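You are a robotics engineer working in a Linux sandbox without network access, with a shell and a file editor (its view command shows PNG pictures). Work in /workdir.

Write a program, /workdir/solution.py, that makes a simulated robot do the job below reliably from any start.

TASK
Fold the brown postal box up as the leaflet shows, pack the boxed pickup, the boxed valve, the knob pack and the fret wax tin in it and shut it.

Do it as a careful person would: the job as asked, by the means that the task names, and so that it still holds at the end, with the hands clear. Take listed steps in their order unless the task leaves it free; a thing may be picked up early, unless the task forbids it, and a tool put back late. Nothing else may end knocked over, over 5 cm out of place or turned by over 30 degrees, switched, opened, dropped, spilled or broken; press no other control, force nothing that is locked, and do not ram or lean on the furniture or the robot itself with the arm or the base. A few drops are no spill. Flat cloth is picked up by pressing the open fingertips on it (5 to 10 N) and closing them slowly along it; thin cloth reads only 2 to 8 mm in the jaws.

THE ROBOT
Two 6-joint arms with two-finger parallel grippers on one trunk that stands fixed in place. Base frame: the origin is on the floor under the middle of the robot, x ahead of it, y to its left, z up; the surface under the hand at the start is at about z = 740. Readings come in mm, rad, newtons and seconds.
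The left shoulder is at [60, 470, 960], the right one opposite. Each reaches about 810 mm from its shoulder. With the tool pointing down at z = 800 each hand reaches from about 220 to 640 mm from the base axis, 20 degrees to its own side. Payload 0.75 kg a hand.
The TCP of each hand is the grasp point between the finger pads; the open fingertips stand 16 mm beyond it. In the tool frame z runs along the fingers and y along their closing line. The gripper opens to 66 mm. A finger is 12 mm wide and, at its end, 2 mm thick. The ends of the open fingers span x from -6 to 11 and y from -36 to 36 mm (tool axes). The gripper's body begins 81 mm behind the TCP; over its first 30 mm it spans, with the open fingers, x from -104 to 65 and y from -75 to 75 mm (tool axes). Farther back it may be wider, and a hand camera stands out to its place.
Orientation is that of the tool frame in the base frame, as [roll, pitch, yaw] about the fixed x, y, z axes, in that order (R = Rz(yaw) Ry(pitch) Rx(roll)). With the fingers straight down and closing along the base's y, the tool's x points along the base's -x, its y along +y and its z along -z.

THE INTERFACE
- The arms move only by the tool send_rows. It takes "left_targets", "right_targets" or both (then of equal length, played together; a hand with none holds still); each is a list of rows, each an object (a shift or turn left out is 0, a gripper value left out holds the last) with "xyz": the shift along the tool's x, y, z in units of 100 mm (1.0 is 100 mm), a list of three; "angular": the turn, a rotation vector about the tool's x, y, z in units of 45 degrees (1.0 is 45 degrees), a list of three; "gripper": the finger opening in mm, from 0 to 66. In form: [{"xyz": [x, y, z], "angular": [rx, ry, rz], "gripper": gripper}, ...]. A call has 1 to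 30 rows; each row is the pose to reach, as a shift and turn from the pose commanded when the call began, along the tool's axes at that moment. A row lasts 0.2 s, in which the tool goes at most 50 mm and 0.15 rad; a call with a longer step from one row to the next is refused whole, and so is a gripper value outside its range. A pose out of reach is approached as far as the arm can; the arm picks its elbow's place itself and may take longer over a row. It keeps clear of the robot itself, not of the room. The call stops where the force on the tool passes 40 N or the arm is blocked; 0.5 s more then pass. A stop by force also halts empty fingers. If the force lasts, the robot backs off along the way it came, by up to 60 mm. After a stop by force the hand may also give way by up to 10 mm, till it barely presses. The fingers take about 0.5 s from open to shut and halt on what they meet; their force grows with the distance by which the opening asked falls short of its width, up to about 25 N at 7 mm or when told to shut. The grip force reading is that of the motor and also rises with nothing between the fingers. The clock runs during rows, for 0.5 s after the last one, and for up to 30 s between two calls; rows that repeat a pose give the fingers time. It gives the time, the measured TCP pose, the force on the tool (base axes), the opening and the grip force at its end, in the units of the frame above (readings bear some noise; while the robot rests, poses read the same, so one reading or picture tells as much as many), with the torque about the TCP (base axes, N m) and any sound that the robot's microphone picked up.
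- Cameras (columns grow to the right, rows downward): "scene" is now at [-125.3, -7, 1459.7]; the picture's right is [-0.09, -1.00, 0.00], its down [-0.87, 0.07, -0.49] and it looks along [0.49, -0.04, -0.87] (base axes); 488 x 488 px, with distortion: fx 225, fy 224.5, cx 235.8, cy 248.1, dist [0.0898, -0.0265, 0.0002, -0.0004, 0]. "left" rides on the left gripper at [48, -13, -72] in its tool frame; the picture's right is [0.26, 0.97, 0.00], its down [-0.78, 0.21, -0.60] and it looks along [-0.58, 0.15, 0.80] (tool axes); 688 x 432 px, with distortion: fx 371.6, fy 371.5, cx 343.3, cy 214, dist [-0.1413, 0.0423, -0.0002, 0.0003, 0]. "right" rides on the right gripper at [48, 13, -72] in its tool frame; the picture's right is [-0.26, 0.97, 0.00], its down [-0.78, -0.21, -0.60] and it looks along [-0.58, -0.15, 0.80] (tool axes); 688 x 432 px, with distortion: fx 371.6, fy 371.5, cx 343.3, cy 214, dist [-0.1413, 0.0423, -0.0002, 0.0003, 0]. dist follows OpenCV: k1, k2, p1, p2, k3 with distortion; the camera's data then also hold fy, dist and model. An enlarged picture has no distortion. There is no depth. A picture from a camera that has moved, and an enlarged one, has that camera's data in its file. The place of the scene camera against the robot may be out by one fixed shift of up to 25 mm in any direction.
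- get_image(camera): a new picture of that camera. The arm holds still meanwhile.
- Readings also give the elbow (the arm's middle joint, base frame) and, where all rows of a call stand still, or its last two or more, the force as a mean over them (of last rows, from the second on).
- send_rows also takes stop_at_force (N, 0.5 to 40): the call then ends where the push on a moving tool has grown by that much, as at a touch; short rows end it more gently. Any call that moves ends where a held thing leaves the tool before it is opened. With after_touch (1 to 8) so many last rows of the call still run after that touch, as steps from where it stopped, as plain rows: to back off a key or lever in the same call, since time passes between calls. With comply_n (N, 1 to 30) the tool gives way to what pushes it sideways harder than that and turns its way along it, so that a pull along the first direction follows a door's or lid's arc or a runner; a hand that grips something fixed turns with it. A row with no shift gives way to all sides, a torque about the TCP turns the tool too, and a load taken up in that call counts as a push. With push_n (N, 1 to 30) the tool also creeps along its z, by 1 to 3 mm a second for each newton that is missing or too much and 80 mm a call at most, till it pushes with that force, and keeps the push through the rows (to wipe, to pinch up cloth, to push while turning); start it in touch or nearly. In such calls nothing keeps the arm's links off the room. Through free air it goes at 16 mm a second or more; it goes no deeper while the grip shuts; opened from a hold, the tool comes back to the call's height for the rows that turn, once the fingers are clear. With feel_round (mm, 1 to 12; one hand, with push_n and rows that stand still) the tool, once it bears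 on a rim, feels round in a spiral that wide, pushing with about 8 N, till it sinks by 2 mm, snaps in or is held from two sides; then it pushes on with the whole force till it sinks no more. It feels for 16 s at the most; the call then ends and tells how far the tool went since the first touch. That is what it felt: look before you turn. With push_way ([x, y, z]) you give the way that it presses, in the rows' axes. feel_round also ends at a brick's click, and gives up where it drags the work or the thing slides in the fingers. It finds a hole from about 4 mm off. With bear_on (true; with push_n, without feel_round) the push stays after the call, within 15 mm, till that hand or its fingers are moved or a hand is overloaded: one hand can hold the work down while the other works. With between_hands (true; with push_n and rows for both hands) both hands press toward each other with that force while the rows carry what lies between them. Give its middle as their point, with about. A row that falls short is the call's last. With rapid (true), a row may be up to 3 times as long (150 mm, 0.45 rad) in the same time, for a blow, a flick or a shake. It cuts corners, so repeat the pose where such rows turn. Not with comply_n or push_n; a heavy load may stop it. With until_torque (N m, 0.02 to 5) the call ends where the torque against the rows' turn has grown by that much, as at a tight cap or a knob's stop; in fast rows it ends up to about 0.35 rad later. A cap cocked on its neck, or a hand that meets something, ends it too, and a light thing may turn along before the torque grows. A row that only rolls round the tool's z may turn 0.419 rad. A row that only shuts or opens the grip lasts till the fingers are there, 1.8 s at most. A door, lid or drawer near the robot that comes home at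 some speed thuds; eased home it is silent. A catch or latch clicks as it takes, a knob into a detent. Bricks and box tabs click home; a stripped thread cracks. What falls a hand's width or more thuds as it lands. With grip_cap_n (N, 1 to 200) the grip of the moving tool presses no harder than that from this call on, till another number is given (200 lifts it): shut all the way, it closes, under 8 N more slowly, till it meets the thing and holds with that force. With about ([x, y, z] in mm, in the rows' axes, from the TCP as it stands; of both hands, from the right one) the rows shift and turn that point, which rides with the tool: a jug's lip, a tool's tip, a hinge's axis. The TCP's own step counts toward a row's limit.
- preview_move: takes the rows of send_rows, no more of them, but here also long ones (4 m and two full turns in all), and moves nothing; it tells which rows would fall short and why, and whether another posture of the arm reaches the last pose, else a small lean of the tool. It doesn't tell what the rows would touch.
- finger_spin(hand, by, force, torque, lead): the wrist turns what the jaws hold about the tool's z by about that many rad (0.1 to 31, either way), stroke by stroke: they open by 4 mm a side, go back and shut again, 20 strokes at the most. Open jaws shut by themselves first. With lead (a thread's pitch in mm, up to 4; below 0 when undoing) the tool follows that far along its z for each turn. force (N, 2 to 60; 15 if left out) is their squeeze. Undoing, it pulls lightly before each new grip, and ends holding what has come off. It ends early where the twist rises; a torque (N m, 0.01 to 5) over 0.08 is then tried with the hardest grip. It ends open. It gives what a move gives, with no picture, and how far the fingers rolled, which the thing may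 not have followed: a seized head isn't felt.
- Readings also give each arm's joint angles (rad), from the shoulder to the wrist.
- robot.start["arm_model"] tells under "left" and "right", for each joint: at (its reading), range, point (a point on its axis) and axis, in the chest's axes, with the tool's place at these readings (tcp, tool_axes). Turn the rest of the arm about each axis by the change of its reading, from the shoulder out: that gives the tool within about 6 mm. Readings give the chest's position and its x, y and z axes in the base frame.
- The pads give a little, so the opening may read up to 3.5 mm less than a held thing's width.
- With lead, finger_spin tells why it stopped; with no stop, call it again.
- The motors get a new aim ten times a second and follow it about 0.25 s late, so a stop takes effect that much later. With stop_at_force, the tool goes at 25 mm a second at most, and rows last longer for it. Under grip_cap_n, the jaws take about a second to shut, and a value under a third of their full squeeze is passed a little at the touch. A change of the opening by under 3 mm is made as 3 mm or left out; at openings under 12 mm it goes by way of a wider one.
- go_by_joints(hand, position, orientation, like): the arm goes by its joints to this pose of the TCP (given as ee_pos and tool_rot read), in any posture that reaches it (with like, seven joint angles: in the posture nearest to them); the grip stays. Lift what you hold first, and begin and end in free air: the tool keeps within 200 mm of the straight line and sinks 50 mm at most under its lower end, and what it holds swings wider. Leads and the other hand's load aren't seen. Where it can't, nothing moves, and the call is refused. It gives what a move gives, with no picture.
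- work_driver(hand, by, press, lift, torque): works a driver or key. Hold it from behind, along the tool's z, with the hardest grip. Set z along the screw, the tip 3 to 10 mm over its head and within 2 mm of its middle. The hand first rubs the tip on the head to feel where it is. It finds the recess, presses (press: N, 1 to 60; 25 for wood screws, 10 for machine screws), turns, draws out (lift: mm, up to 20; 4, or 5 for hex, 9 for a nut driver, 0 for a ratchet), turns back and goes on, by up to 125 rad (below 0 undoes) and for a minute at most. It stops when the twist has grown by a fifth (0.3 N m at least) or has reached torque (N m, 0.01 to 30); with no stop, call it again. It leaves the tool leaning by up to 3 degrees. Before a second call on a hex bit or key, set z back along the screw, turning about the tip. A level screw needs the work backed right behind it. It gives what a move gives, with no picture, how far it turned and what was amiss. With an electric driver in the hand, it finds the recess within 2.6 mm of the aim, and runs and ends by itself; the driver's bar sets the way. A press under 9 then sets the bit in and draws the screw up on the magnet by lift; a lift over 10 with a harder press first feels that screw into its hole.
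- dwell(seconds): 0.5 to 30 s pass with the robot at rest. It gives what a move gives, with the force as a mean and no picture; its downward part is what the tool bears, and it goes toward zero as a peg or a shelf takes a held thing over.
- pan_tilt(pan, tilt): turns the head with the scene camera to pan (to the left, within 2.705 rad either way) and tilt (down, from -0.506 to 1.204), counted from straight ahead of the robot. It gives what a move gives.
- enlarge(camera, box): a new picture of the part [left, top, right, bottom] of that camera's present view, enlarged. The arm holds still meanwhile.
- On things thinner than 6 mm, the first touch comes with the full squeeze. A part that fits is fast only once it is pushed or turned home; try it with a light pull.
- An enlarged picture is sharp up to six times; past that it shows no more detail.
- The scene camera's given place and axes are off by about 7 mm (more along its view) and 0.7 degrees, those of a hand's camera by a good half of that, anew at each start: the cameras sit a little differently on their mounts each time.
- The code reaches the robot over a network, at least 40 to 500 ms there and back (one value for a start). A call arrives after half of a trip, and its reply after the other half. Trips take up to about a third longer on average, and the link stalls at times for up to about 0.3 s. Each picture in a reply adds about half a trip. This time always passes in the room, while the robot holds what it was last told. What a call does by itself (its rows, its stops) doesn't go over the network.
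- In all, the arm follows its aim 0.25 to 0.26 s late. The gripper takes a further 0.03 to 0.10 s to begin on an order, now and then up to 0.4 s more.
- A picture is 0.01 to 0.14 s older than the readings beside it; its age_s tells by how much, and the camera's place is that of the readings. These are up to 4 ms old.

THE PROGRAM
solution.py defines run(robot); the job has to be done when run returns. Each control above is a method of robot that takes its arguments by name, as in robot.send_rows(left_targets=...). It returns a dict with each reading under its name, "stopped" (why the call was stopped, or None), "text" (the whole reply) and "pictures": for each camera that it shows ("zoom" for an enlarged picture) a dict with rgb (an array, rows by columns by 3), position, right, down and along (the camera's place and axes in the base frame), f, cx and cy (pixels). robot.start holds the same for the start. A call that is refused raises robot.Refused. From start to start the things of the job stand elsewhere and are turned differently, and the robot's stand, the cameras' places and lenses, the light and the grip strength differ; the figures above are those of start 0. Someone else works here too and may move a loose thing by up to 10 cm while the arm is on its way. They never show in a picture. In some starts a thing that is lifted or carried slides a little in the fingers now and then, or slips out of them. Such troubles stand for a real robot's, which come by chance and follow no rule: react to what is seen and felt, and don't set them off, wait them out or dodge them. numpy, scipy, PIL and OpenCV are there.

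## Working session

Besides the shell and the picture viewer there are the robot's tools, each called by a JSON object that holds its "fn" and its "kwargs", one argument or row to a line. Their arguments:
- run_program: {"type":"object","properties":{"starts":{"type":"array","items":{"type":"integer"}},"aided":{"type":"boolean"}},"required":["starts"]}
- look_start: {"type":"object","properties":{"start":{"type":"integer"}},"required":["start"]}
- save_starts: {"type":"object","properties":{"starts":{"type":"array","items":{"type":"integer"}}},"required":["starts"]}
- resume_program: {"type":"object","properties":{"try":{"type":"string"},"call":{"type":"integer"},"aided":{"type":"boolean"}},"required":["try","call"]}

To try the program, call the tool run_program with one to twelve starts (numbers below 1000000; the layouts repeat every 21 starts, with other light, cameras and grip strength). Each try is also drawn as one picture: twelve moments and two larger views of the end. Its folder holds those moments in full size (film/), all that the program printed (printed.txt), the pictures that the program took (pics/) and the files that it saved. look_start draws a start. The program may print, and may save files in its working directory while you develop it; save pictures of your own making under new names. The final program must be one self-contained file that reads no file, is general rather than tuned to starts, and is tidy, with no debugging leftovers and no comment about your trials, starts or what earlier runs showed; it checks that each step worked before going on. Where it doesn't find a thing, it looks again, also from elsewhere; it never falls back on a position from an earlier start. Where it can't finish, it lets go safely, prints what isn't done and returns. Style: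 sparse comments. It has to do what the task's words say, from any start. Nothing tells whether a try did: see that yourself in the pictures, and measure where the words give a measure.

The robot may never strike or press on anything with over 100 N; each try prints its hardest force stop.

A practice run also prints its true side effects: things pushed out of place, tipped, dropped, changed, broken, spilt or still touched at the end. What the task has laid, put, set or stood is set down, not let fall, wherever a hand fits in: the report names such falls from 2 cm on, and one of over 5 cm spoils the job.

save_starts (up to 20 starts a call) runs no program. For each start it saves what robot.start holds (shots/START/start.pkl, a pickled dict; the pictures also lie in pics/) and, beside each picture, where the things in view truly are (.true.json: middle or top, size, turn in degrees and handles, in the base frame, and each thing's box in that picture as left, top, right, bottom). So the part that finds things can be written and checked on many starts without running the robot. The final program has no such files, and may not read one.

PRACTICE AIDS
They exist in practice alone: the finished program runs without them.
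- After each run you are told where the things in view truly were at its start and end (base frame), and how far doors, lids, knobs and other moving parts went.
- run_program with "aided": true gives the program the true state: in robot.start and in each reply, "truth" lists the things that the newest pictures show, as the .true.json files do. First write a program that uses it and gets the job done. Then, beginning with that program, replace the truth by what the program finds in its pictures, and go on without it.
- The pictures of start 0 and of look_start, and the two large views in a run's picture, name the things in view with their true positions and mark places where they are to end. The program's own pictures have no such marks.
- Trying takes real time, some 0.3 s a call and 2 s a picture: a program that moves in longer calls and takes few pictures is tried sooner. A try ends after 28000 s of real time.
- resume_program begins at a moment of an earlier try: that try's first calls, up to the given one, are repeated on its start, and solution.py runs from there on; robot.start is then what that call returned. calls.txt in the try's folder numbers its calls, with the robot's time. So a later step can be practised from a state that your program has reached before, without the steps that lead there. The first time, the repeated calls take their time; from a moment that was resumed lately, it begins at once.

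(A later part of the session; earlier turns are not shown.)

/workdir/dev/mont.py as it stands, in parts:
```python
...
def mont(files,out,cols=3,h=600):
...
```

```bash
cd /workdir/dev; cat fake.py clear.py outline.py a12.py res.py b.sh mont.py; cat cals.py | cut -c1-1500
```

```text
"""kinematic dry run of solution.py with clearance checks; the script keeps g.B and g.ang"""
import sys,pickle,json,os
exec(open('/workdir/solution.py').read()); exec(open('/workdir/dev/clear.py').read())
V=len(sys.argv)>2; RIG=[]
_init=Rig.__init__
def _i(s,*a): _init(s,*a); RIG.append(s)
Rig.__init__=_i
_aim=Arm.aim
def _a(s,w):
    r=_aim(s,w); s.__dict__.setdefault('trace',[]).append((s.qd.copy(),w.grip)); return r
Arm.aim=_a
_mv=Rig.move
def _m(s,*a,**kw):
    for h in HANDS: s.arm[h].trace=[(s.arm[h].qd.copy(),s.arm[h].des.grip)]
    r=_mv(s,*a,**kw); out={}; n=max(len(s.arm[h].trace) for h in HANDS)
    for i in sorted(set(range(n-1,0,-2))):
        clearances({h:handpts(s.arm[h],*s.arm[h].trace[min(i,len(s.arm[h].trace)-1)]) for h in HANDS},getattr(s,'B',None),getattr(s,'ang',{}),out)
    msg=[f'{k}:{v:.0f}' for k,v in out.items()]
    for h in HANDS:
        Q=np.array([t[0] for t in s.arm[h].trace])
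        if len(Q)>1:
            if Q[:,1].max()>1.12 or Q[:,2].min()<0.6: msg.append(f'{h[0]}.REACH {Q[:,1].max():.2f},{Q[:,2].min():.2f}')
            if abs(Q[:,4]).min()<0.2: msg.append(f'{h[0]}.SING {abs(Q[:,4]).min():.2f}')
            if abs(Q[:,5]).max()>2.8: msg.append(f'{h[0]}.ROLL {abs(Q[:,5]).max():.2f}')
            if abs(np.diff(Q,axis=0)).max()>0.25: msg.append(f'{h[0]}.JUMP {abs(np.diff(Q,axis=0)).max():.2f}')
            s.last[h+'_joint angles']=np.insert(Q[-1],2,0); s.r.cur[h+'_joint angles']=s.last[h+'_joint angles']
    f=sys._getframe(1)
    while f.f_code.co_name in('transit','go'): f=f.f_back
    if msg: print(f'  #{s.n} {f.f_code.co_name}',' '.join(msg))
    return r
Rig.move=_m
if not V: show=lambda *a,**k:None
class Fake:
    fake=True
    class Refused(Exception): pass
    def __init__(s,n):
        s.start=pickle.load(open(f'/workdir/shots/{n}/start.pkl','rb')); s.start['truth']=json.load(open(f'/workdir/shots/{n}/pics/000_scene.true.json'))['things']
        s.cur=dict(s.start,text='t: 0'); s.ch={h:Chain(s.start['arm_model'][h]) for h in HANDS}
    def send_rows(s,**kw):
        for h in HANDS:
            p0,R0=np.zeros(3),np.eye(3)
            for r in kw.get(h+'_targets',[]):
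                p,R=np.array(r['xyz'])*100,rot(np.array(r['angular'])*np.pi/4)
                if np.linalg.norm(p-p0)>50 or np.linalg.norm(rv(R@R0.T))>0.15: print('  ROW TOO LONG',np.linalg.norm(p-p0),np.linalg.norm(rv(R@R0.T)))
                p0,R0=p,R
        return dict(s.cur)
    def go_by_joints(s,hand,position,orientation,like=None):
        q,e=s.ch[hand].ik(np.array(position),rpy(orientation),qof(s.cur,hand) if like is None else np.array(like)[USED]); s.cur[hand+'_joint angles']=np.insert(q,2,0); return dict(s.cur)
    def __getattr__(s,n):
        def f(**kw):
            r=dict(s.cur); r['pictures']=dict(r['pictures'],zoom=r['pictures']['scene']); return r
        return f
RES=None; os.chdir("/tmp"); run(Fake(int(sys.argv[1])))

from scipy.spatial import cKDTree
def boxpts(x,y,z,s=7):
    g=[np.linspace(a,b,max(2,int(abs(b-a)/s)+2)) for a,b in (x,y,z)]; P=np.stack(np.meshgrid(*g,indexing='ij'),-1)
    m=np.ones(P.shape[:3],bool); m[1:-1,1:-1,1:-1]=False; return P[m]
BODY={'rail':boxpts((-28,28),(-77,77),(-125,-81)),'d405':np.vstack([boxpts((-111,-60),(-22,22),(-150,-94)),boxpts((-62,-20),(-16,16),(-160,-120))]),
      'body':boxpts((-32,32),(-42,42),(-225,-120)),'cam':np.vstack([boxpts((42,66),(-24,24),(-95,-68)),boxpts((25,45),(-15,15),(-105,-88))])}
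def fingerpts(g):
    P=[]
    for d in np.arange(0,98,3.):
        w=min(6+.3*d,29); a,b=.096*min(d,60),min(2+.46*d,25)
        for x in np.linspace(2-w,2+w,int(w/2)+2):
            for y in (a,b): P+=[(x,g/2+y,16-d),(x,-g/2-y,16-d)]
        for y in np.linspace(a,b,4)[1:-1]:
            for x in (2-w,2+w): P+=[(x,g/2+y,16-d),(x,-g/2-y,16-d)]
    return np.array(P)
def panelpts(name):
    import cv2
    poly=np.array(PANELS[name][3],np.float32); lo,hi=poly.min(0),poly.max(0)
    P=[(x,y) for x in np.arange(lo[0],hi[0],2.5) for y in np.arange(lo[1],hi[1],2.5) if cv2.pointPolygonTest(poly,(float(x),float(y)),False)>0]
    for a,b in zip(poly,np.roll(poly,1,0)): P+=list(np.linspace(a,b,int(np.linalg.norm(a-b)/1.5)+2))
    return np.c_[np.array(P),np.full(len(P),1.45)]
TREES={n:cKDTree(panelpts(n)) for n in PANELS}
def handpts(arm,q,g):
    p,R,J,pts=arm.ch.fk(q,True); D={k:v@R.T+p for k,v in BODY.items()}; D['fing']=fingerpts(g)@R.T+p
    a=unit(pts[4]-pts[2]); u=unit(np.cross(a,[0,0,1])); v=np.cross(a,u)
    D['fore']=np.array([pts[2]+(pts[4]-pts[2])*t+32*(u*np.cos(f)+v*np.sin(f)) for t in np.linspace(0.2,1.08,24) for f in np.arange(0,6.28,.4)])
    return D
def clearances(H,B,ang,out):
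    def put(k,d):
        if d<out.get(k,1e9): out[k]=d
    R_=np.vstack(list(H['right'].values())); lab=np.concatenate([[k]*len(v) for k,v in H['right'].items()]); T=cKDTree(R_)
    for k,v in H['left'].items():
        d,i=T.query(v,distance_upper_bound=30); j=d.argmin()
        if d[j]<25: put(f'HANDS l.{k}-r.{lab[i[j]]}',d[j])
    for h in H:
        for k,v in H[h].items():
            if k!='fing' and v[:,2].min()<756: put(f'{h[0]}.{k}-table',v[:,2].min()-740)
            d=np.hypot(np.maximum(v[:,0]-182,0),np.maximum(v[:,2]-833,0)).min()
            if d<30: put(f'{h[0]}.{k}-PLATE',d)
            d=(((615+(v[:,2]-740)*0.55)-v[:,0])+np.maximum(v[:,2]-1000,0)+np.maximum(abs(v[:,1]+50)-250,0)).min()
            if d<15: put(f'{h[0]}.{k}-leaflet',d)
            if B is None or v[:,2].min()>1020: continue
            loc=(v-B.c)@B.R
            for n in PANELS:
                R,t=placed(n,ang)
                if R[2,2]>.999 and t[2]<1: continue
                d=TREES[n].query((loc-t)@R,distance_upper_bound=15)[0].min()-1.45
                if d<(4 if k=='fing' else 10): put(f'{h[0]}.{k}-{"".join(map(str,n)) if isinstance(n,tuple) else n}',d)
exec(open('lib0.py').read()); exec(open('kin.py').read())
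from scipy.ndimage import map_coordinates
HALF=[(0,-193.4),(36,-193.4),(38,-196.3),(70,-196.3),(72,-193.4),(91.7,-193.4),(94.5,-134.4),(98,-134.4),(99.3,-134.4),(99.3,-138.4),(137.3,-138.4),(148,-118),(148,-79.5),(149.7,-79.5),(149.7,79.5),(148,79.5),(148,118),(137,138.3),(99.3,138.3),(99.3,135.3),(92.4,135.3),(92.4,140.6),(100.3,141.9),(109.6,148.2),(118.9,158.3),(127.9,172.5),(136.6,189.7),(136.6,263.2),(92.5,280.4),(92.5,288),(87,288),(75,332.1),(0,332.1)]
SLOT=[(35,-78),(35,-73),(72,-73),(72,-78)]
def segs():
    S=[]
    for sg in (1,-1):
        for poly,closed in ((HALF,0),(SLOT,1)):
            P=np.array(poly+poly[:closed],float)
            for i,(a,b) in enumerate(zip(P[:-1],P[1:])):
                d=unit(b-a); n=np.array([d[1],-d[0]])
                S.append((a*[sg,1],b*[sg,1],n*[sg,1],i+100*closed))
    return S
def samples(step=3):
    P=[];N=[];T=[];I=[]
    for a,b,n,i in segs():
        L=np.linalg.norm(b-a)
        if L<4: continue
        k=max(1,int((L-2)/step))
        for t in (np.arange(k)+.5)/k: P.append(np.r_[a+(b-a)*(1+t*(L-2))/L,0]); N.append(np.r_[n,0]); T.append(np.r_[unit(b-a),0]); I.append(i)
    return map(np.array,(P,N,T,I))
def moved(c,x,pivot):
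    Q=rot(x[3:]); d=dict(c); d['position']=pivot+Q@(c['position']-pivot)+x[:3]
    for k in('right','down','along'): d[k]=Q@c[k]
    return d
def feat(c):
    im=cv2.GaussianBlur(c['rgb'].astype(np.float32),(0,0),0.7)
    return (im[...,0]-im[...,2])/(im.sum(-1)+30), im.mean(-1)
def fit(c,B,pivot,sig=(8,0.06),ranges=(60,40,25,15,8,5,4,4),step=3):
    P,N,T,I=samples(step); Pw=P@B.R.T+B.c; Nw=N@B.R.T; Tw=T@B.R.T
    F,L=feat(c); h,w=F.shape; x=np.zeros(6); W=np.diag(1/np.r_[[sig[0]]*3,[sig[1]]*3]**2)
    for rg in ranges:
        cc=moved(c,x,pivot); v=Pw-cc['position']
        Q=Pw+np.outer(np.where((v*Nw).sum(1)>0,2.9,0.3),[0,0,1])
        q=(Q-cc['position'])@np.array([cc['right'],cc['down'],cc['along']]).T
        u=project(cc,Q); t=project(cc,Q+Tw*.5)-u; n=np.stack([t[:,1],-t[:,0]],1); n/=np.linalg.norm(n,axis=1)[:,None]
        sc=((project(cc,Q+Nw*.5)-u)*n).sum(1)*2; n*=np.sign(sc)[:,None]
        ok=(q[:,2]>20)&(np.hypot(q[:,0],q[:,1])<1.25*q[:,2])&(u[:,0]>2)&(u[:,0]<w-3)&(u[:,1]>2)&(u[:,1]<h-3)
        if rg>10: ok&=I<100
        s=np.arange(-rg-4,rg+4.1,0.5); g=u[:,None]+n[:,None]*s[None,:,None]
        f=map_coordinates(F,[g[...,1],g[...,0]],order=1,mode='nearest'); l=map_coordinates(L,[g[...,1],g[...,0]],order=1,mode='nearest')
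        a,b=f[:,:-16],f[:,16:]
        cand=(a>0.07)&(b<-0.06)&(l[:,16:]>25)&(l[:,:-16]>40)
        gr=np.where(cand,f[:,7:-9]-f[:,9:-7],0)/(1+(s[8:-8]/rg)**2)
        k=gr.argmax(1); ok&=gr.max(1)>0.02
        idx=np.clip(k[:,None]+np.arange(-3,4),0,gr.shape[1]-1); ww=np.take_along_axis(np.maximum(f[:,7:-9]-f[:,9:-7],0),idx,1)**2+1e-12
        d=(ww*s[8:-8][idx]).sum(1)/ww.sum(1); tg=u+n*d[:,None]
        for it in range(5):
            res=lambda x:((project(moved(c,x,pivot),Q[ok])-tg[ok])*n[ok]).sum(1)
            r=res(x); J=np.stack([(res(x+e)-r)/e.sum() for e in np.diag([.01]*3+[1e-5]*3)],1)
            s0=max(0.7,rg/6); wt=1/(1+(r/s0)**2)**2/s0**2/3
            H=J.T@(J*wt[:,None])+W; x=x-np.linalg.solve(H,J.T@(wt*r)+W@x)
    return x,np.linalg.inv(H),dict(u=u[ok],tg=tg[ok],r=r,I=I[ok],mm=-r/np.abs(sc[ok]),all=u)
def exact_box(th):
    b=th['brown postal box']; loc={'left side':(-96.6,0),'right side':(96.6,0),'front wall':(0,-81.6),'back wall':(0,81.7),'lid':(0,134.7),'lid flap':(0,287.5),'wall top':(0,-134.4),'inner wall':(0,-141.4),'left lid wing':(-91.8,211.4),'right lid wing':(91.8,211.4)}
    A=np.array([(0,0)]+[v for k,v in loc.items() if k in th]); Z=np.array([b['centre'][:2]]+[th[k]['pivot'][:2] for k in loc if k in th])
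    a,z=(A-A.mean(0))@[1,1j],(Z-Z.mean(0))@[1,1j]; yaw=np.angle((z*a.conj()).sum())
    return Box(Z.mean(0)-rot([0,0,yaw])[:2,:2]@A.mean(0),yaw)
if __name__=='__main__':
    import collections
    acc=collections.defaultdict(list)
    for run in ('011_start0','011_start9'):
        log=pickle.load(open(f'../runs/{run}/log.pkl','rb')); B=exact_box(truth(log[3][3]))
        for l in log:
            if l[1]=='enlarge':
                c=l[3]['pictures']['zoom']; x,C,o=fit(c,B,B.c,sig=(10,0.012),ranges=(25,15,8,5,4,4),step=1.5)
                print(run,x[:3],np.degrees(x[3:]),len(o['r']),np.median(abs(o['r'])).round(2))
                for i,m in zip(o['I'],o['mm']): acc[i].append(m)
    for i in sorted(acc): print(i,(HALF[i],HALF[i+1]) if i<100 else SLOT[i-100],len(acc[i]),np.median(acc[i]).round(2),end=' | ')
exec(open('core.py').read()); exec(open('aid.py').read())
np.set_printoptions(precision=2)
O=pickle.load(open('obs.pkl','rb')); out={}
def gn(res,v,sig,n=6,s0=0.4):
    for _ in range(n):
        r=res(v); J=np.stack([(res(v+e)-r)/e.sum() for e in np.diag(sig*1e-4)],1); s=max(s0,2*np.median(abs(r)))
        w=1/(1+(r/s)**2)/s**2/10; H=J.T@(J*w[:,None])+np.diag(sig**-2.); v=v-np.linalg.solve(H,J.T@(w*r)+v/sig**2)
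    return v,np.linalg.inv(H)
for run in O:
    st=pickle.load(open(f'../runs/{run}/start.pkl','rb')); Bc,BR,obs=O[run]
    for hand in HANDS:
        a=Arm(hand,st); S=[d for d in obs if d[0]==hand]
        def res(v):
            a.set(v); return np.concatenate([((project(a.camera(c,q),Q)-tg)*n).sum(1) for h,q,p,R,c,Q,n,tg in S])
        sig=np.r_[[0.03]*6,[6]*3,[0.01]*3,[4]*3,[0.006]*3]
        v,C=gn(res,np.zeros(18),sig)
        print(run,hand,np.median(abs(res(v))).round(2),'off',np.degrees(v[:6]),'base',v[6:9],np.degrees(v[9:12]),'cam',v[12:15],np.degrees(v[15:]))
        out.setdefault(int(run.split('start')[1]),{})[hand]=np.round(v,5).tolist()
        tips=[]
        for x in np.random.default_rng(0).multivariate_normal(v,C,50): a.set(x); tips.append(a.ch.fk(S[0][1])[0])
        print('   tip sd',np.std(tips,0))
open('cals.py','w').write('CALS='+repr(out)+'\n')
import sys,pickle
if len(sys.argv)<2: open('/workdir/dev/RES.py','w').write('RES=None\n')
else:
    s=pickle.load(open(f'/workdir/runs/{sys.argv[1]}/snaps.pkl','rb'))[int(sys.argv[2])]; print('call',s['n'])
    open('/workdir/dev/RES.py','w').write('RES='+repr(s).replace('np.float64','float')+'\n')
#!/bin/bash
cd /workdir/dev; cat "$@" > /workdir/solution.py
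import sys,cv2,numpy as np
def mont(files,out,cols=3,h=600):
    a=[]
    for f in files:
        x=cv2.imread(f) if isinstance(f,str) else f
        x=cv2.resize(x,(int(x.shape[1]*h/x.shape[0]),h),interpolation=cv2.INTER_CUBIC if h>x.shape[0] else cv2.INTER_AREA)
        if isinstance(f,str): cv2.putText(x,f.split('/')[-1][:-4],(4,18),0,0.6,(0,255,255),2)
        a.append(x)
    rows=[np.hstack(a[i:i+cols]) for i in range(0,len(a),cols)]
    W=max(r.shape[1] for r in rows)
    cv2.imwrite(out,np.vstack([np.pad(r,((0,0),(0,W-r.shape[1]),(0,0))) for r in rows]))
if __name__=='__main__':
    mont(sys.argv[3:],'/workdir/pics/m.png',int(sys.argv[1]),int(sys.argv[2]))
CALS={0: {'left': [-0.00808, 0.0029, 0.00279, 0.02384, -0.00408, -0.06635, -0.08945, 1.4375, -0.4449, -0.00458, -0.0027, 0.0009, -0.46745, 0.73707, 3.07135, -0.00713, 0.00101, 0.00254], 'right': [-0.00254, 0.00293, 0.00821, -0.00078, 0.03301, -0.02053, 9.97883, 2.25619, 1.52492, 0.00206, -0.00343, -0.00028, -4.80258, -2.70059, 4.07654, -0.00114, -0.00416, -0.00093]}, 9: {'left': [0.00482, -0.00042, 0.0003, -0.01441, 0.02645, -0.00241, 5.23557, -0.06681, -0.92123, -0.00107, 0.00137, -0.00054, 5.54613, -4.28295, -3.90787, -0.00276, -0.00031, 0.00182], 'right': [-0.01412, -0.00886, -0.00659, 0.04657, 0.03368, 0.00359, 3.89775, -2.13273, 0.78698, 0.00341, 0.01379, -0.00156, 0.09738, 1.95108, -3.73759, -0.00261, 0.00229, -0.00053]}}
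```

```bash
cd /workdir/dev; ls ../runs | tail -40; grep -l "get_image\|look(" e*.py; cat e7.py | head -60; ls ../runs/011_start0/pics | head -60; python3 mont.py 4 400 ../shots/{0,3,6,8,12,15,17,19}/pics/000_scene.png
```

```text
002_start0
003_start0
004_start0
005_start0
005_start1
006_start0
007_start0
008_start0
009_start0
010_start0
010_start9
011_start0
011_start9
012_start0
013_start0
014_start0
015_start0
016_start0
017_start0
018_start0
019_start0
020_start0
021_start0
022_start0
023_start0
024_start0
025_start0
026_start0
027_start0
028_start0
029_start0
030_start0
031_start0
032_start0
033_start0
034_start0
035_start0
036_start0
037_start0
e1.py
e2.py
e4.py
e5.py
e6.py
e7.py
e8.py
def pin(g,B,h,x,y,R,f=20):
    P=Pose(B.p(x,y,3),R,66,finger(R,np.zeros(3)))
    g.transit(**{h:P.but([0,0,90])}); g.move(**{h:P.but([0,0,8])}); g.move(**{h:[P,P.but(F=[0,0,-f])]},step=3,hold=1)
    return P.but(F=[0,0,-f])
def unpin(g,h,up=90):
    P=g.arm[h].des.but(F=[0,0,0]); g.move(**{h:[P,P.but([0,0,8])]},step=4); g.move(**{h:P.but([0,0,up])})
def side(g,B,s,P,lean,over=106):
    F,L=B.front,B.back; y=-40; N=9
    R=B.tool(180,lean,-s*10); at=finger(R,B.d(s,0,0))
    arc=lambda th,r,dx=0,dz=0: B.p(s*(x0+r*cosd(th)+dx),y,r*sind(th)+dz); x0=96.6
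    W=Pose(arc(0,58),R,66,at)
    g.transit(**{F:W.but([0,0,90])}); g.move(**{F:W.but([0,0,8])}); g.move(**{F:[W,W.but(p=arc(0,53),F=[0,0,-2])]},step=3)
    g.move(**{F:W.but(p=arc(0,53),F=B.d(-s*N,0,-2)),L:P.but(F=P.F+B.d(s*N/2,0,0))},hold=1); show(g,F,'edge',B)
    x0=s*B.local(g.meas(F,at)[0])[0]-53
    for ths in ((3,6,10,15,20),(25,30,35),(40,45,50)):
        g.move(**{F:[W.but(p=arc(th,53),F=B.d(-s*(N*cosd(th)+2*sind(th)),0,-N*sind(th)+2*cosd(th))) for th in ths]},step=5); show(g,F,ths[-1],B)
    g.move(**{F:[W.but(p=arc(50,56)),W.but(p=arc(35,64)),W.but(p=arc(10,62))],L:P},step=8); show(g,F,'off',B)
    g.move(**{F:[W.but(p=arc(th,53,0,-10)) for th in (15,25,35,45,55,65)]},step=6); show(g,F,'65',B)
    x0=s*B.local(exact_box(truth(g.last)).c)[0]+96.6
    for th in (90,over):
        g.move(**{F:[W.but(p=arc(t,42,1.5)) for t in (80,th)]},step=5,hold=1); show(g,F,th,B)
        if th==90: g.call('dwell',seconds=8 if s<0 else 0.5)
        g.move(**{F:W.but(p=arc(62,44))},step=8,hold=1); show(g,F,'rest',B)
    g.move(**{F:W.but(p=arc(62,44,0,60))})
def ear(g,B,h,sx,sy,R,over=110):
    r=42; way=[]; z=39
    pts=np.array([[x,y,-d] for d in range(30) for x in (-6-.3*d,6+.3*d) for y in (-2-.46*d,2+.46*d)])@R.T; pts=pts[pts[:,2]+z<53.5]
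    for th in np.linspace(-25,over,15):
        n=B.d(-sx*cosd(th),-sy*sind(th),0)
        way.append(Pose(B.p(sx*(96.6-r*sind(th)),sy*(78.2+r*cosd(th)),z)-n*((pts@n).max()+1.5),R,0,[2,0,16]))
    g.transit(**{h:way[0].but([0,0,50])}); g.move(**{h:way[0]})
    g.move(**{h:way},step=7,hold=1); show(g,h,'ear',B)
    g.move(**{h:[way[-4],way[-4].but([0,0,50])]},step=12); show(g,h,'rest',B)
@guarded
def run(robot,g):
    for h in HANDS: g.arm[h].set(CALS[0][h])
    B=exact_box(truth(robot.start)); F,L=B.front,B.back
    g.call('pan_tilt',pan=0,tilt=0.9)
    g.joints('left',[330,150,980],DOWN); g.joints('right',[330,-250,980],DOWN); g.look()
    P=pin(g,B,L,0,30,B.tool(0,35)); show(g,L,'pin',B)
    for s,lean in ((-1,20),(1,30)):
        g.look(); side(g,exact_box(truth(g.last)),s,P,lean)
    g.zoom(B.p(0,0,0),180)
    for s in (1,-1):
        ear(g,exact_box(truth(g.last)),F,s,-1,B.tool(180,10))
    g.zoom(B.p(0,0,0),180)
    unpin(g,L); g.transit(**{L:Pose(B.p(0,200,130),B.tool(0,20))})
    B=exact_box(truth(g.last)); P=pin(g,B,F,0,-10,B.tool(180,25),12); show(g,F,'pin',B)
    for s in (1,-1):
        ear(g,exact_box(truth(g.last)),L,s,1,B.tool(-25,35 if s>0 else 10))
    g.zoom(B.p(0,0,0),180)
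000_left.json
000_left.png
000_right.json
000_right.png
000_scene.json
000_scene.png
004_scene.json
004_scene.png
005_zoom.json
005_zoom.png
006_zoom.json
006_zoom.png
007_zoom.json
007_zoom.png
010_left.json
010_left.png
012_left.json
012_left.png
015_left.json
015_left.png
017_left.json
017_left.png
020_left.json
020_left.png
022_left.json
022_left.png
025_left.json
025_left.png
027_left.json
027_left.png
030_left.json
030_left.png
032_left.json
032_left.png
035_left.json
035_left.png
037_left.json
037_left.png
040_left.json
040_left.png
042_left.json
042_left.png
045_left.json
045_left.png
047_left.json
047_left.png
050_left.json
050_left.png
052_left.json
052_left.png
055_left.json
055_left.png
057_left.json
057_left.png
060_left.json
060_left.png
062_left.json
062_left.png
065_left.json
065_left.png
```

View /workdir/pics/m.png

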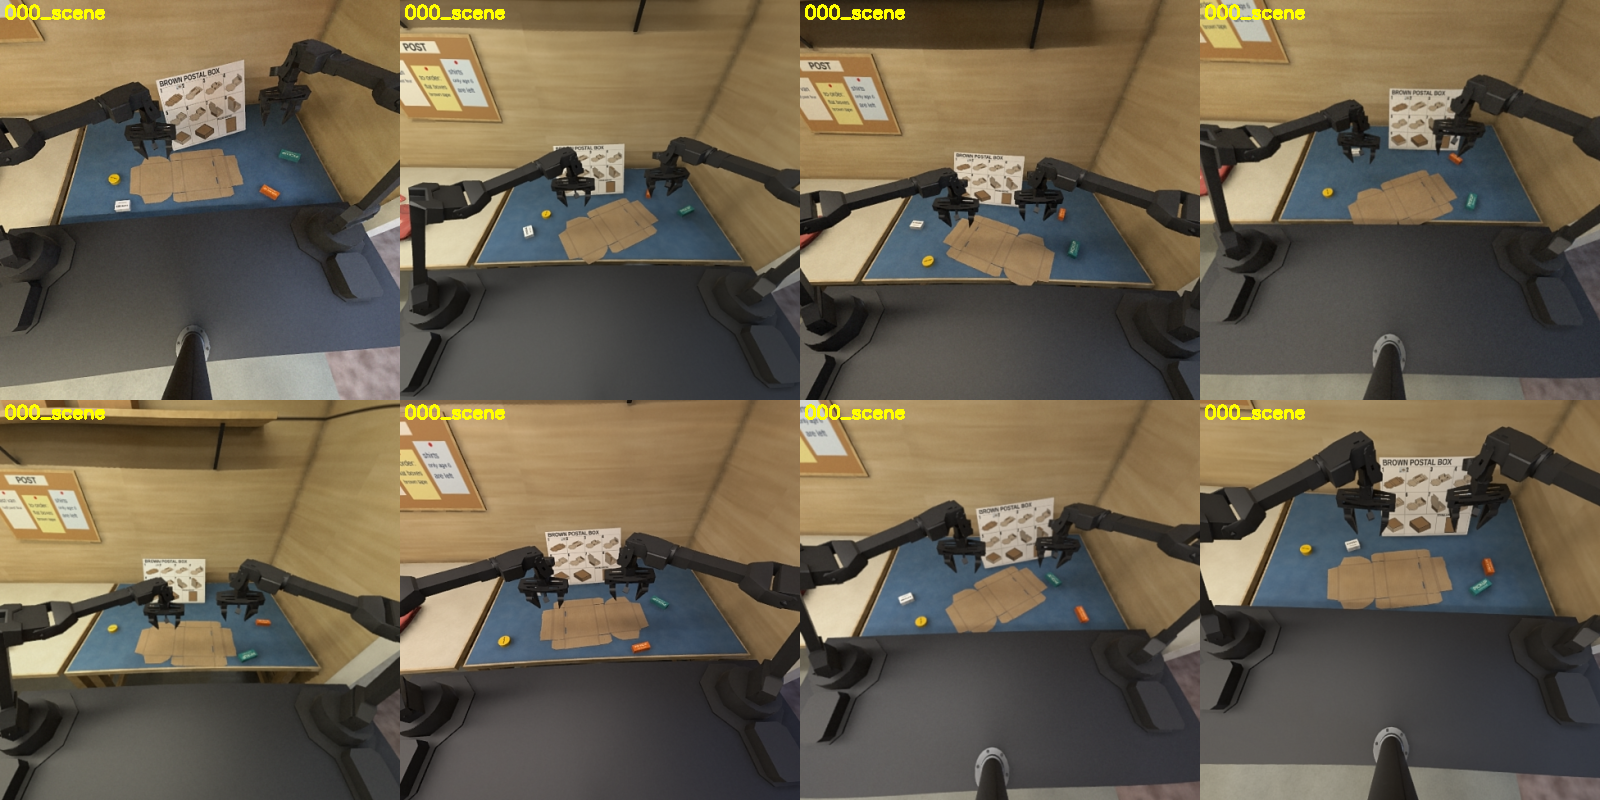

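```bash
cd /workdir/dev; cat e5.py; cat a10.py a11.py | head -50; python3 - <<'E'
import pickle,numpy as np,json
np.set_printoptions(precision=2,suppress=True,linewidth=200)
for n in list(range(20)):
    s=pickle.load(open(f'/workdir/shots/{n}/start.pkl','rb')); c=s['pictures']['scene']
    t={x['name']:x for x in json.load(open(f'/workdir/shots/{n}/pics/000_scene.true.json'))['things']}
    b=t['brown postal box']
    print(n,np.round(c['position']),c['rgb'].shape[:2],round(c['f']),s['pictures']['left']['rgb'].shape[:2],round(s['pictures']['left']['f']),np.round(s['left_ee_pos']),np.round(s['right_ee_pos']),'box',np.round(b['centre'][:2]),round(b['yaw']),[ (k.split()[-1],*np.round(t[k]['centre'][:2]).astype(int).tolist(),round(t[k]['yaw'])) for k in('boxed pickup','boxed valve','knob pack','fret wax tin') if k in t])
print(s.keys()); print({k:v for k,v in c.items() if k!='rgb'})
E
```

```text
@guarded
def run(robot,g):
    rng=np.random.default_rng(2); t=truth(robot.start)['brown postal box']; B=Box(t['centre'],np.radians(t['yaw']))
    pickle.dump({k:v for k,v in robot.start.items() if k!='pictures'},open('start.pkl','wb'))
    g.call('pan_tilt',pan=0,tilt=0.9)
    for h,sg in (('left',1),('right',-1)): g.joints(h,[330,sg*330,980],DOWN)
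    g.look()
    for p in ([436,-170,740],[436,0,740],[436,170,740]): g.zoom(p,160)
    for h,sg in (('left',1),('right',-1)):
        k=0
        while k<9:
            p=np.array([rng.uniform(350,520),rng.uniform(-150,150)+sg*30,rng.uniform(800,860)])
            R=rot([-sg*rng.uniform(0,.9),rng.uniform(-.5,.2),0])@rot([0,0,-sg*rng.uniform(-.3,1.9)])@DOWN
            q,e=g.arm[h].ch.ik(p,R,natural(g.arm[h],p,R))
            if e>1 or q[2]<0.8 or q[1]>1.05 or abs(q[4])<0.3 or abs(q[3])>1.6: continue
            k+=1
            g.transit(**{h:(p,R)},hold=1); g.look(h)
            for j in range(3):
                d=unit(rng.normal(size=3)*[1,1,0.5])*20; w=rng.normal(size=3)*0.06
                g.move(**{h:[(p+d,rot(w)@R),(p,R)]},step=8,turn=0.04,hold=1); g.look(h)
        g.transit(**{h:([330,sg*330,980],DOWN)})
    g.save()
exec(open('a9.py').read().split('for run in O:')[0])
for run in O:
    log=pickle.load(open(f'../runs/{run}/log.pkl','rb'))
    print(set(tstr(l[3]) for l in log))
    st=pickle.load(open(f'../runs/{run}/start.pkl','rb'))
    for h in HANDS:
        m=st['arm_model'][h]; print(h,m['point'],m['axis'])
        ch=Chain(m,np.array([0,0,960.]))
        print(np.array([np.r_[R.T@(c['position']-p),np.degrees(rv(R.T@np.array([c['right'],c['down'],c['along']]).T))] for hh,q,p,R,c,*_ in O[run][2] if hh==h]).std(0), np.array([np.r_[ch.fk(q)[0]-p,np.degrees(rv(ch.fk(q)[1]@R.T))] for hh,q,p,R,c,*_ in O[run][2] if hh==h]).std(0))
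    for d in D[run]:
        if d[0]=='right': print(d[4][:3],np.degrees(d[4][3:]),d[6],end=' | ')
    break
exec(open('a7.py').read().split('for run in D')[0])
def skew(v): return np.array([[0,-v[2],v[1]],[v[2],0,-v[0]],[-v[1],v[0],0]])
for run in D:
    st=pickle.load(open(f'../runs/{run}/start.pkl','rb'))
    for hand in HANDS:
        ch=Chain(st['arm_model'][hand],np.array([0,0,960.]))
        S=[d for d in D[run] if d[0]==hand]; A=[];b=[];X={}
        for i,d in enumerate(S):
            h,q,p,R,x,C,_,_,c=d; g=gtorque(ch,q)
            p0,R0,J,pts=ch.fk(q,True); J=J.copy(); J[:3]-=skew(R0@[2,0,16])@J[3:]; tip=p0+R0@[2,0,16]
            M=np.zeros((6,12)); M[:,:6]=J; M[:3,6:9]=R0; M[3:,9:12]=R0
            L=np.linalg.inv(np.linalg.cholesky(C+np.diag([.1]*3+[.0002]*3)**2)); A.append(L@M); b.append(L@x)
            def add(k,*cols): X.setdefault(k,[]).append(L@np.array(cols).T)
            add('baseT',*np.eye(6)[:3]); add('baseR',*[np.r_[np.cross(e,tip-pts[0]),e]/57.3 for e in np.eye(3)])
            for j in range(6):
                add(f'lin{j}',J[:,j]*q[j]/57.3); add(f'g{j}',J[:,j]*g[j]/57.3); add(f'sg{j}',J[:,j]*np.tanh(g[j]/0.03)/57.3)
                for k in (1,2): add(f'h{k}_{j}',J[:,j]*np.sin(k*q[j])/57.3,J[:,j]*np.cos(k*q[j])/57.3)
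                if j<5:
                    a=J[3:,j]; n=np.cross(a,J[3:,j+1]) if j not in(1,) else unit(pts[2]-pts[1]); n=unit(n); m=np.cross(a,n)
                    add(f'T{j}',*[np.r_[e,0,0,0] for e in (a,n,m)]); add(f'R{j}',*[np.r_[np.cross(e,tip-pts[j+1]),e]/57.3 for e in (n,m)])
        A=np.vstack(A); b=np.concatenate(b); sig=np.r_[[0.05]*6,[5]*3,[0.01]*3]; got=[]
        def solve(keys):
            E=[np.vstack(X[k]) for k in keys]; AA=np.hstack([A]+E); s=np.r_[sig,[5]*(AA.shape[1]-12)]
            v=np.linalg.solve(AA.T@AA+np.diag(s**-2),AA.T@b); return np.sqrt(np.mean((AA@v-b)**2)).round(2),v[12:]
        print(run,hand,solve([])[0])
        for it in range(3):
            r=sorted((solve(got+[k])[0],k) for k in X if k not in got); got.append(r[0][1]); print('   ',[(float(a),k) for a,k in r[:5]],solve(got)[1])
0 [-125.   -7. 1460.] (488, 488) 225 (432, 688) 372 [346.  78. 979.] [ 446. -350. 1000.] box [436. -85.] 2 [('pickup', 492, -532, 61), ('valve', 292, -380, 47), ('pack', 282, 264, 91), ('tin', 428, 317, -113)]
1 [-121.   -8. 1464.] (488, 488) 222 (432, 688) 372 [338. 106. 993.] [ 457. -307.  992.] box [ 459. -112.] 1 [('pickup', 280, -342, 104), ('valve', 332, -440, 163), ('pack', 362, 341, -65), ('tin', 546, 321, -108)]
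2 [ -97.   -7. 1494.] (488, 488) 192 (432, 688) 372 [344.  83. 992.] [ 371. -193. 1000.] box [418. -69.] 20 [('pickup', 309, -349, -135), ('valve', 529, -338, 143), ('pack', 399, 326, -20), ('tin', 600, 150, 102)]
3 [-102.   -2. 1486.] (488, 488) 205 (432, 688) 372 [ 348.   68. 1017.] [ 389. -271. 1025.] box [ 465. -158.] 27 [('pickup', 532, -537, -63), ('valve', 689, -369, -19), ('pack', 398, 324, 23), ('tin', 514, 255, 178)]
4 [-130.   -4. 1456.] (488, 488) 207 (432, 688) 372 [ 276.   91. 1055.] [ 362. -211.  990.] box [432. -72.] -7 [('pickup', 406, -391, 162), ('valve', 553, -317, 7), ('pack', 558, 335, 116), ('tin', 275, 216, -134)]
5 [-116.    2. 1469.] (488, 488) 214 (432, 688) 372 [ 324.  143. 1018.] [ 316. -160. 1059.] box [444. -43.] 29 [('pickup', 383, -380, -9), ('valve', 557, -446, -97), ('pack', 526, 279, -14), ('tin', 525, 382, 53)]
6 [ -98.    2. 1492.] (488, 488) 216 (432, 688) 372 [ 325.  140. 1003.] [ 330. -130. 1032.] box [435.  65.] 156 [('pickup', 389, -360, -29), ('valve', 619, -367, -23), ('pack', 534, 439, -97), ('tin', 316, 314, 108)]
7 [-107.   -6. 1479.] (488, 488) 223 (432, 688) 372 [ 281.   73. 1049.] [ 364. -207.  979.] box [336. -80.] -27 [('pickup', 390, -394, -38), ('valve', 507, -339, 124), ('pack', 354, 298, -29), ('tin', 540, 320, 53)]
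8 [-119.    2. 1466.] (488, 488) 206 (432, 688) 372 [400. 121. 969.] [ 364. -206. 1044.] box [ 381. -117.] 23 [('pickup', 345, -386, -25), ('valve', 643, -365, 38), ('pack', 697, 225, 97), ('tin', 391, 326, -159)]
9 [-112.   -5. 1473.] (488, 488) 193 (432, 688) 372 [ 285.   54. 1050.] [ 377. -182. 1007.] box [444. -95.] 8 [('pickup', 516, -432, 54), ('valve', 452, -350, -175), ('pack', 548, 350, -88), ('tin', 415, 296, -13)]
10 [-113.   -1. 1472.] (488, 488) 228 (432, 688) 372 [ 277.   87. 1052.] [ 388. -226. 1020.] box [499. -30.] 5 [('pickup', 411, -354, -58), ('valve', 561, -351, -93), ('pack', 276, 232, 84), ('tin', 329, 379, 80)]
11 [-125.   -4. 1460.] (488, 488) 194 (432, 688) 372 [ 336.  111. 1000.] [ 414. -283.  986.] box [366. -77.] -15 [('pickup', 558, -363, -169), ('valve', 388, -371, -46), ('pack', 432, 383, -138), ('tin', 646, 202, 54)]
12 [ -97.   -3. 1495.] (488, 488) 196 (432, 688) 372 [343.  90. 989.] [ 307. -177. 1070.] box [447. -55.] -2 [('pickup', 345, -297, 110), ('valve', 567, -454, -95), ('pack', 717, 265, -80), ('tin', 537, 440, 95)]
13 [-111.  -13. 1475.] (488, 488) 211 (432, 688) 372 [353.  23. 978.] [ 395. -396. 1036.] box [ 395. -166.] 29 [('pickup', 306, -493, -126), ('valve', 434, -445, 13), ('pack', 417, 361, 60), ('tin', 574, 140, -140)]
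14 [-106.   -8. 1480.] (488, 488) 197 (432, 688) 372 [ 326.  138. 1061.] [ 330. -129. 1057.] box [347. -11.] -37 [('pickup', 532, -417, -107), ('valve', 311, -322, 32), ('pack', 386, 337, -110), ('tin', 608, 347, 130)]
15 [-105.   -4. 1482.] (488, 488) 218 (432, 688) 372 [ 327.  134. 1004.] [ 324. -142. 1037.] box [448.  39.] -175 [('pickup', 542, -387, 44), ('valve', 279, -230, -77), ('pack', 672, 283, 171), ('tin', 341, 379, -171)]
16 [-108.   -6. 1478.] (488, 488) 216 (432, 688) 372 [ 328.  133. 1004.] [ 316. -160. 1054.] box [447. -45.] 20 [('pickup', 358, -459, 180), ('valve', 514, -291, 4), ('pack', 365, 344, -173), ('tin', 641, 356, -39)]
17 [-117.   -3. 1467.] (488, 488) 206 (432, 688) 372 [ 345.   82. 1017.] [ 403. -246.  976.] box [ 450. -105.] 31 [('pickup', 517, -353, 29), ('valve', 293, -435, -174), ('pack', 408, 415, 120), ('tin', 274, 315, -165)]
18 [-110.  -10. 1475.] (488, 488) 195 (432, 688) 372 [ 336.  112. 1050.] [ 265. -118. 1076.] box [405.   0.] 21 [('pickup', 563, -388, -151), ('valve', 399, -364, -116), ('pack', 602, 240, -64), ('tin', 454, 378, 112)]
19 [-127.    1. 1458.] (488, 488) 240 (432, 688) 372 [ 345.   81. 1034.] [ 367. -200. 1042.] box [390. -38.] 9 [('pickup', 339, -355, -54), ('valve', 447, -406, 4), ('pack', 553, 210, -66), ('tin', 512, 415, -96)]
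dict_keys(['stopped', 'text', 't', 'left_ee_pos', 'left_tool_rot', 'left_ft_force', 'left_torque', 'left_grip_width', 'left_grasp_force', 'left_joint angles', 'left_elbow', 'right_ee_pos', 'right_tool_rot', 'right_ft_force', 'right_torque', 'right_grip_width', 'right_grasp_force', 'right_joint angles', 'right_elbow', 'chest position', 'chest axes', 'head pan, tilt', 'pictures', 'arm_model'])
{'position': array([-127.4,    1.1, 1457.8]), 'right': array([ 0.02, -1.  ,  0.  ]), 'down': array([-0.88, -0.01, -0.47]), 'along': array([ 0.47,  0.01, -0.88]), 'f': 240.3, 'cx': 235.8, 'cy': 248.1, 'fy': 239.7, 'dist': array([ 0.09, -0.03,  0.  , -0.  ,  0.  ]), 'model': 'radial', 'age_s': 0.038}
```

```bash
cd /workdir/dev; python3 mont.py 4 250 ../runs/011_start0/pics/0{10,12,15,17,20,22,25,27,30,32,35,37,40,42,45,47}_left.png
```

```text
(no output)
```

View /workdir/pics/m.png

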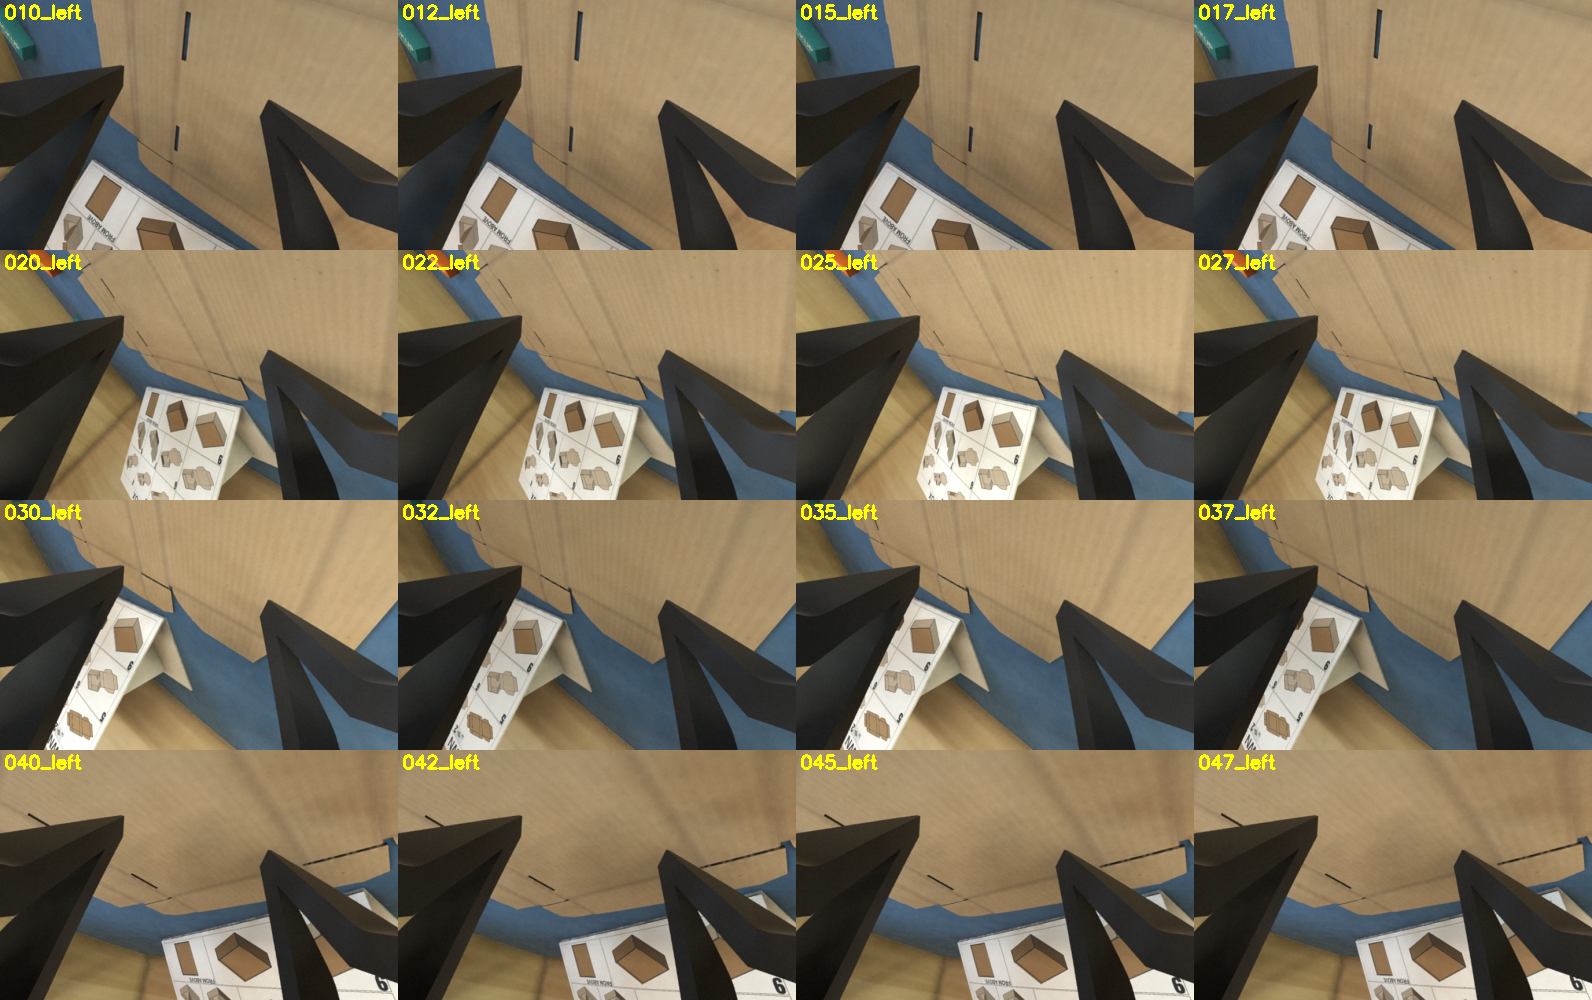

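```bash
cd /workdir/dev
mkdir -p ../src; python3 - <<'E'
import json,numpy as np
for n in list(range(20)):
    t={x['name']:x for x in json.load(open(f'/workdir/shots/{n}/pics/000_scene.true.json'))['things']}
    if n==0: print([k for k in t if not k.startswith('brown')]); print({k:v for k,v in t.items() if not k.startswith('brown postal box ')})
    print(n,t['brown postal box']['centre'][2],[(k,np.round(v.get('centre',v.get('top'))).tolist(),np.round(v.get('size',0)).tolist(),round(v.get('yaw',0))) for k,v in t.items() if 'leaf' in k or 'mat' in k or 'table' in k or 'bench' in k])
E
cat > /tmp/lab.py <<'E'
import cv2,numpy as np,pickle,sys
TINTS={'mat':(-.145,-.065),'card':(.155,.09),'grey':(0,.01),'tin':(.4,.32),'valve':(.42,.16),'pickup':(-.15,.025)}
COL=np.array([(200,80,0),(60,120,170),(128,128,128),(0,255,255),(0,80,255),(0,200,0),(0,0,0),(255,255,255)],np.uint8)
def label(rgb):
    im=cv2.GaussianBlur(rgb.astype(np.float32),(0,0),0.8); L=im.sum(-1)
    t=(im[...,:2]-im[...,2:])/(L[...,None]+30)
    blue=(t[...,0]<-.09)&(t[...,1]<-.03)&(L>120)
    m=np.median(t[blue],0); l=np.median(L[blue]); t=t-.6*(m-TINTS['mat'])
    k=np.linalg.norm(t[...,None,:]-np.array(list(TINTS.values())),axis=-1).argmin(-1)
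    k[(k==2)&(L>1.35*l)]=7; k[L<.3*l]=6
    return k,m,l
if __name__=='__main__':
    sys.path.insert(0,'/workdir/dev'); from mont import mont
    o=[]
    for n in range(int(sys.argv[2]),int(sys.argv[3])):
        if n==20: continue
        c=pickle.load(open(f'/workdir/shots/{n}/start.pkl','rb'))['pictures'][sys.argv[1]]
        k,m,l=label(c['rgb']); print(n,m.round(3),int(l/3),end=' | '); x=COL[k]
        o.append(x[120:350,60:430] if sys.argv[1]=='scene' else x)
    mont(o,'/workdir/pics/m.png',5,230)
E
python3 /tmp/lab.py scene 0 31
```

```text
['boxed pickup', 'boxed valve', 'knob pack', 'fret wax tin']
{'brown postal box': {'name': 'brown postal box', 'centre': [436.0, -85.0, 741.0], 'size': [193.0, 163.0, 3.0], 'yaw': 2.0, 'tilt': 0, 'foot_top_z': [740.0, 743.0], 'box': [221, 191, 269, 234]}, 'boxed pickup': {'name': 'boxed pickup', 'centre': [492.0, -532.0, 752.0], 'size': [90.0, 36.0, 24.0], 'yaw': 61.0, 'tilt': 0, 'foot_top_z': [740.0, 764.0], 'box': [339, 181, 367, 199]}, 'boxed valve': {'name': 'boxed valve', 'centre': [292.0, -380.0, 753.0], 'size': [75.0, 28.0, 26.0], 'yaw': 47.0, 'tilt': 0, 'foot_top_z': [740.0, 766.0], 'box': [316, 225, 341, 244]}, 'knob pack': {'name': 'knob pack', 'centre': [282.0, 264.0, 751.0], 'size': [60.0, 42.0, 22.0], 'yaw': 91.0, 'tilt': 0, 'foot_top_z': [740.0, 762.0], 'box': [140, 244, 160, 258]}, 'fret wax tin': {'name': 'fret wax tin', 'centre': [428.0, 317.0, 750.0], 'size': [48.0, 48.0, 21.0], 'yaw': -113.0, 'tilt': 0, 'foot_top_z': [740.0, 761.0], 'box': [132, 212, 147, 225]}}
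0 741.0 []
1 741.0 []
2 741.0 []
3 741.0 []
4 741.0 []
5 741.0 []
6 741.0 []
7 741.0 []
8 741.0 []
9 741.0 []
10 741.0 []
11 741.0 []
12 741.0 []
13 741.0 []
14 741.0 []
15 741.0 []
16 741.0 []
17 741.0 []
18 741.0 []
19 741.0 []
0 [-0.128 -0.059] 82 | 1 [-0.114 -0.051] 85 | 2 [-0.112 -0.046] 89 | 3 [-0.128 -0.055] 85 | 4 [-0.128 -0.061] 87 | 5 [-0.129 -0.062] 70 | 6 [-0.116 -0.05 ] 83 | 7 [-0.105 -0.04 ] 89 | 8 [-0.116 -0.047] 75 | 9 [-0.111 -0.07 ] 89 | 10 [-0.171 -0.079] 117 | 11 [-0.119 -0.047] 98 | 12 [-0.111 -0.037] 94 | 13 [-0.102 -0.037] 70 | 14 [-0.12  -0.047] 81 | 15 [-0.122 -0.061] 79 | 16 [-0.126 -0.051] 74 | 17 [-0.124 -0.058] 87 | 18 [-0.139 -0.067] 78 | 19 [-0.119 -0.052] 79 | 21 [-0.136 -0.058] 99 | 22 [-0.128 -0.055] 79 | 23 [-0.094 -0.035] 107 | 24 [-0.156 -0.074] 92 | 25 [-0.109 -0.042] 110 | 26 [-0.109 -0.045] 50 | 27 [-0.167 -0.079] 92 | 28 [-0.156 -0.077] 91 | 29 [-0.124 -0.05 ] 83 | 30 [-0.098 -0.048] 83 | 
```

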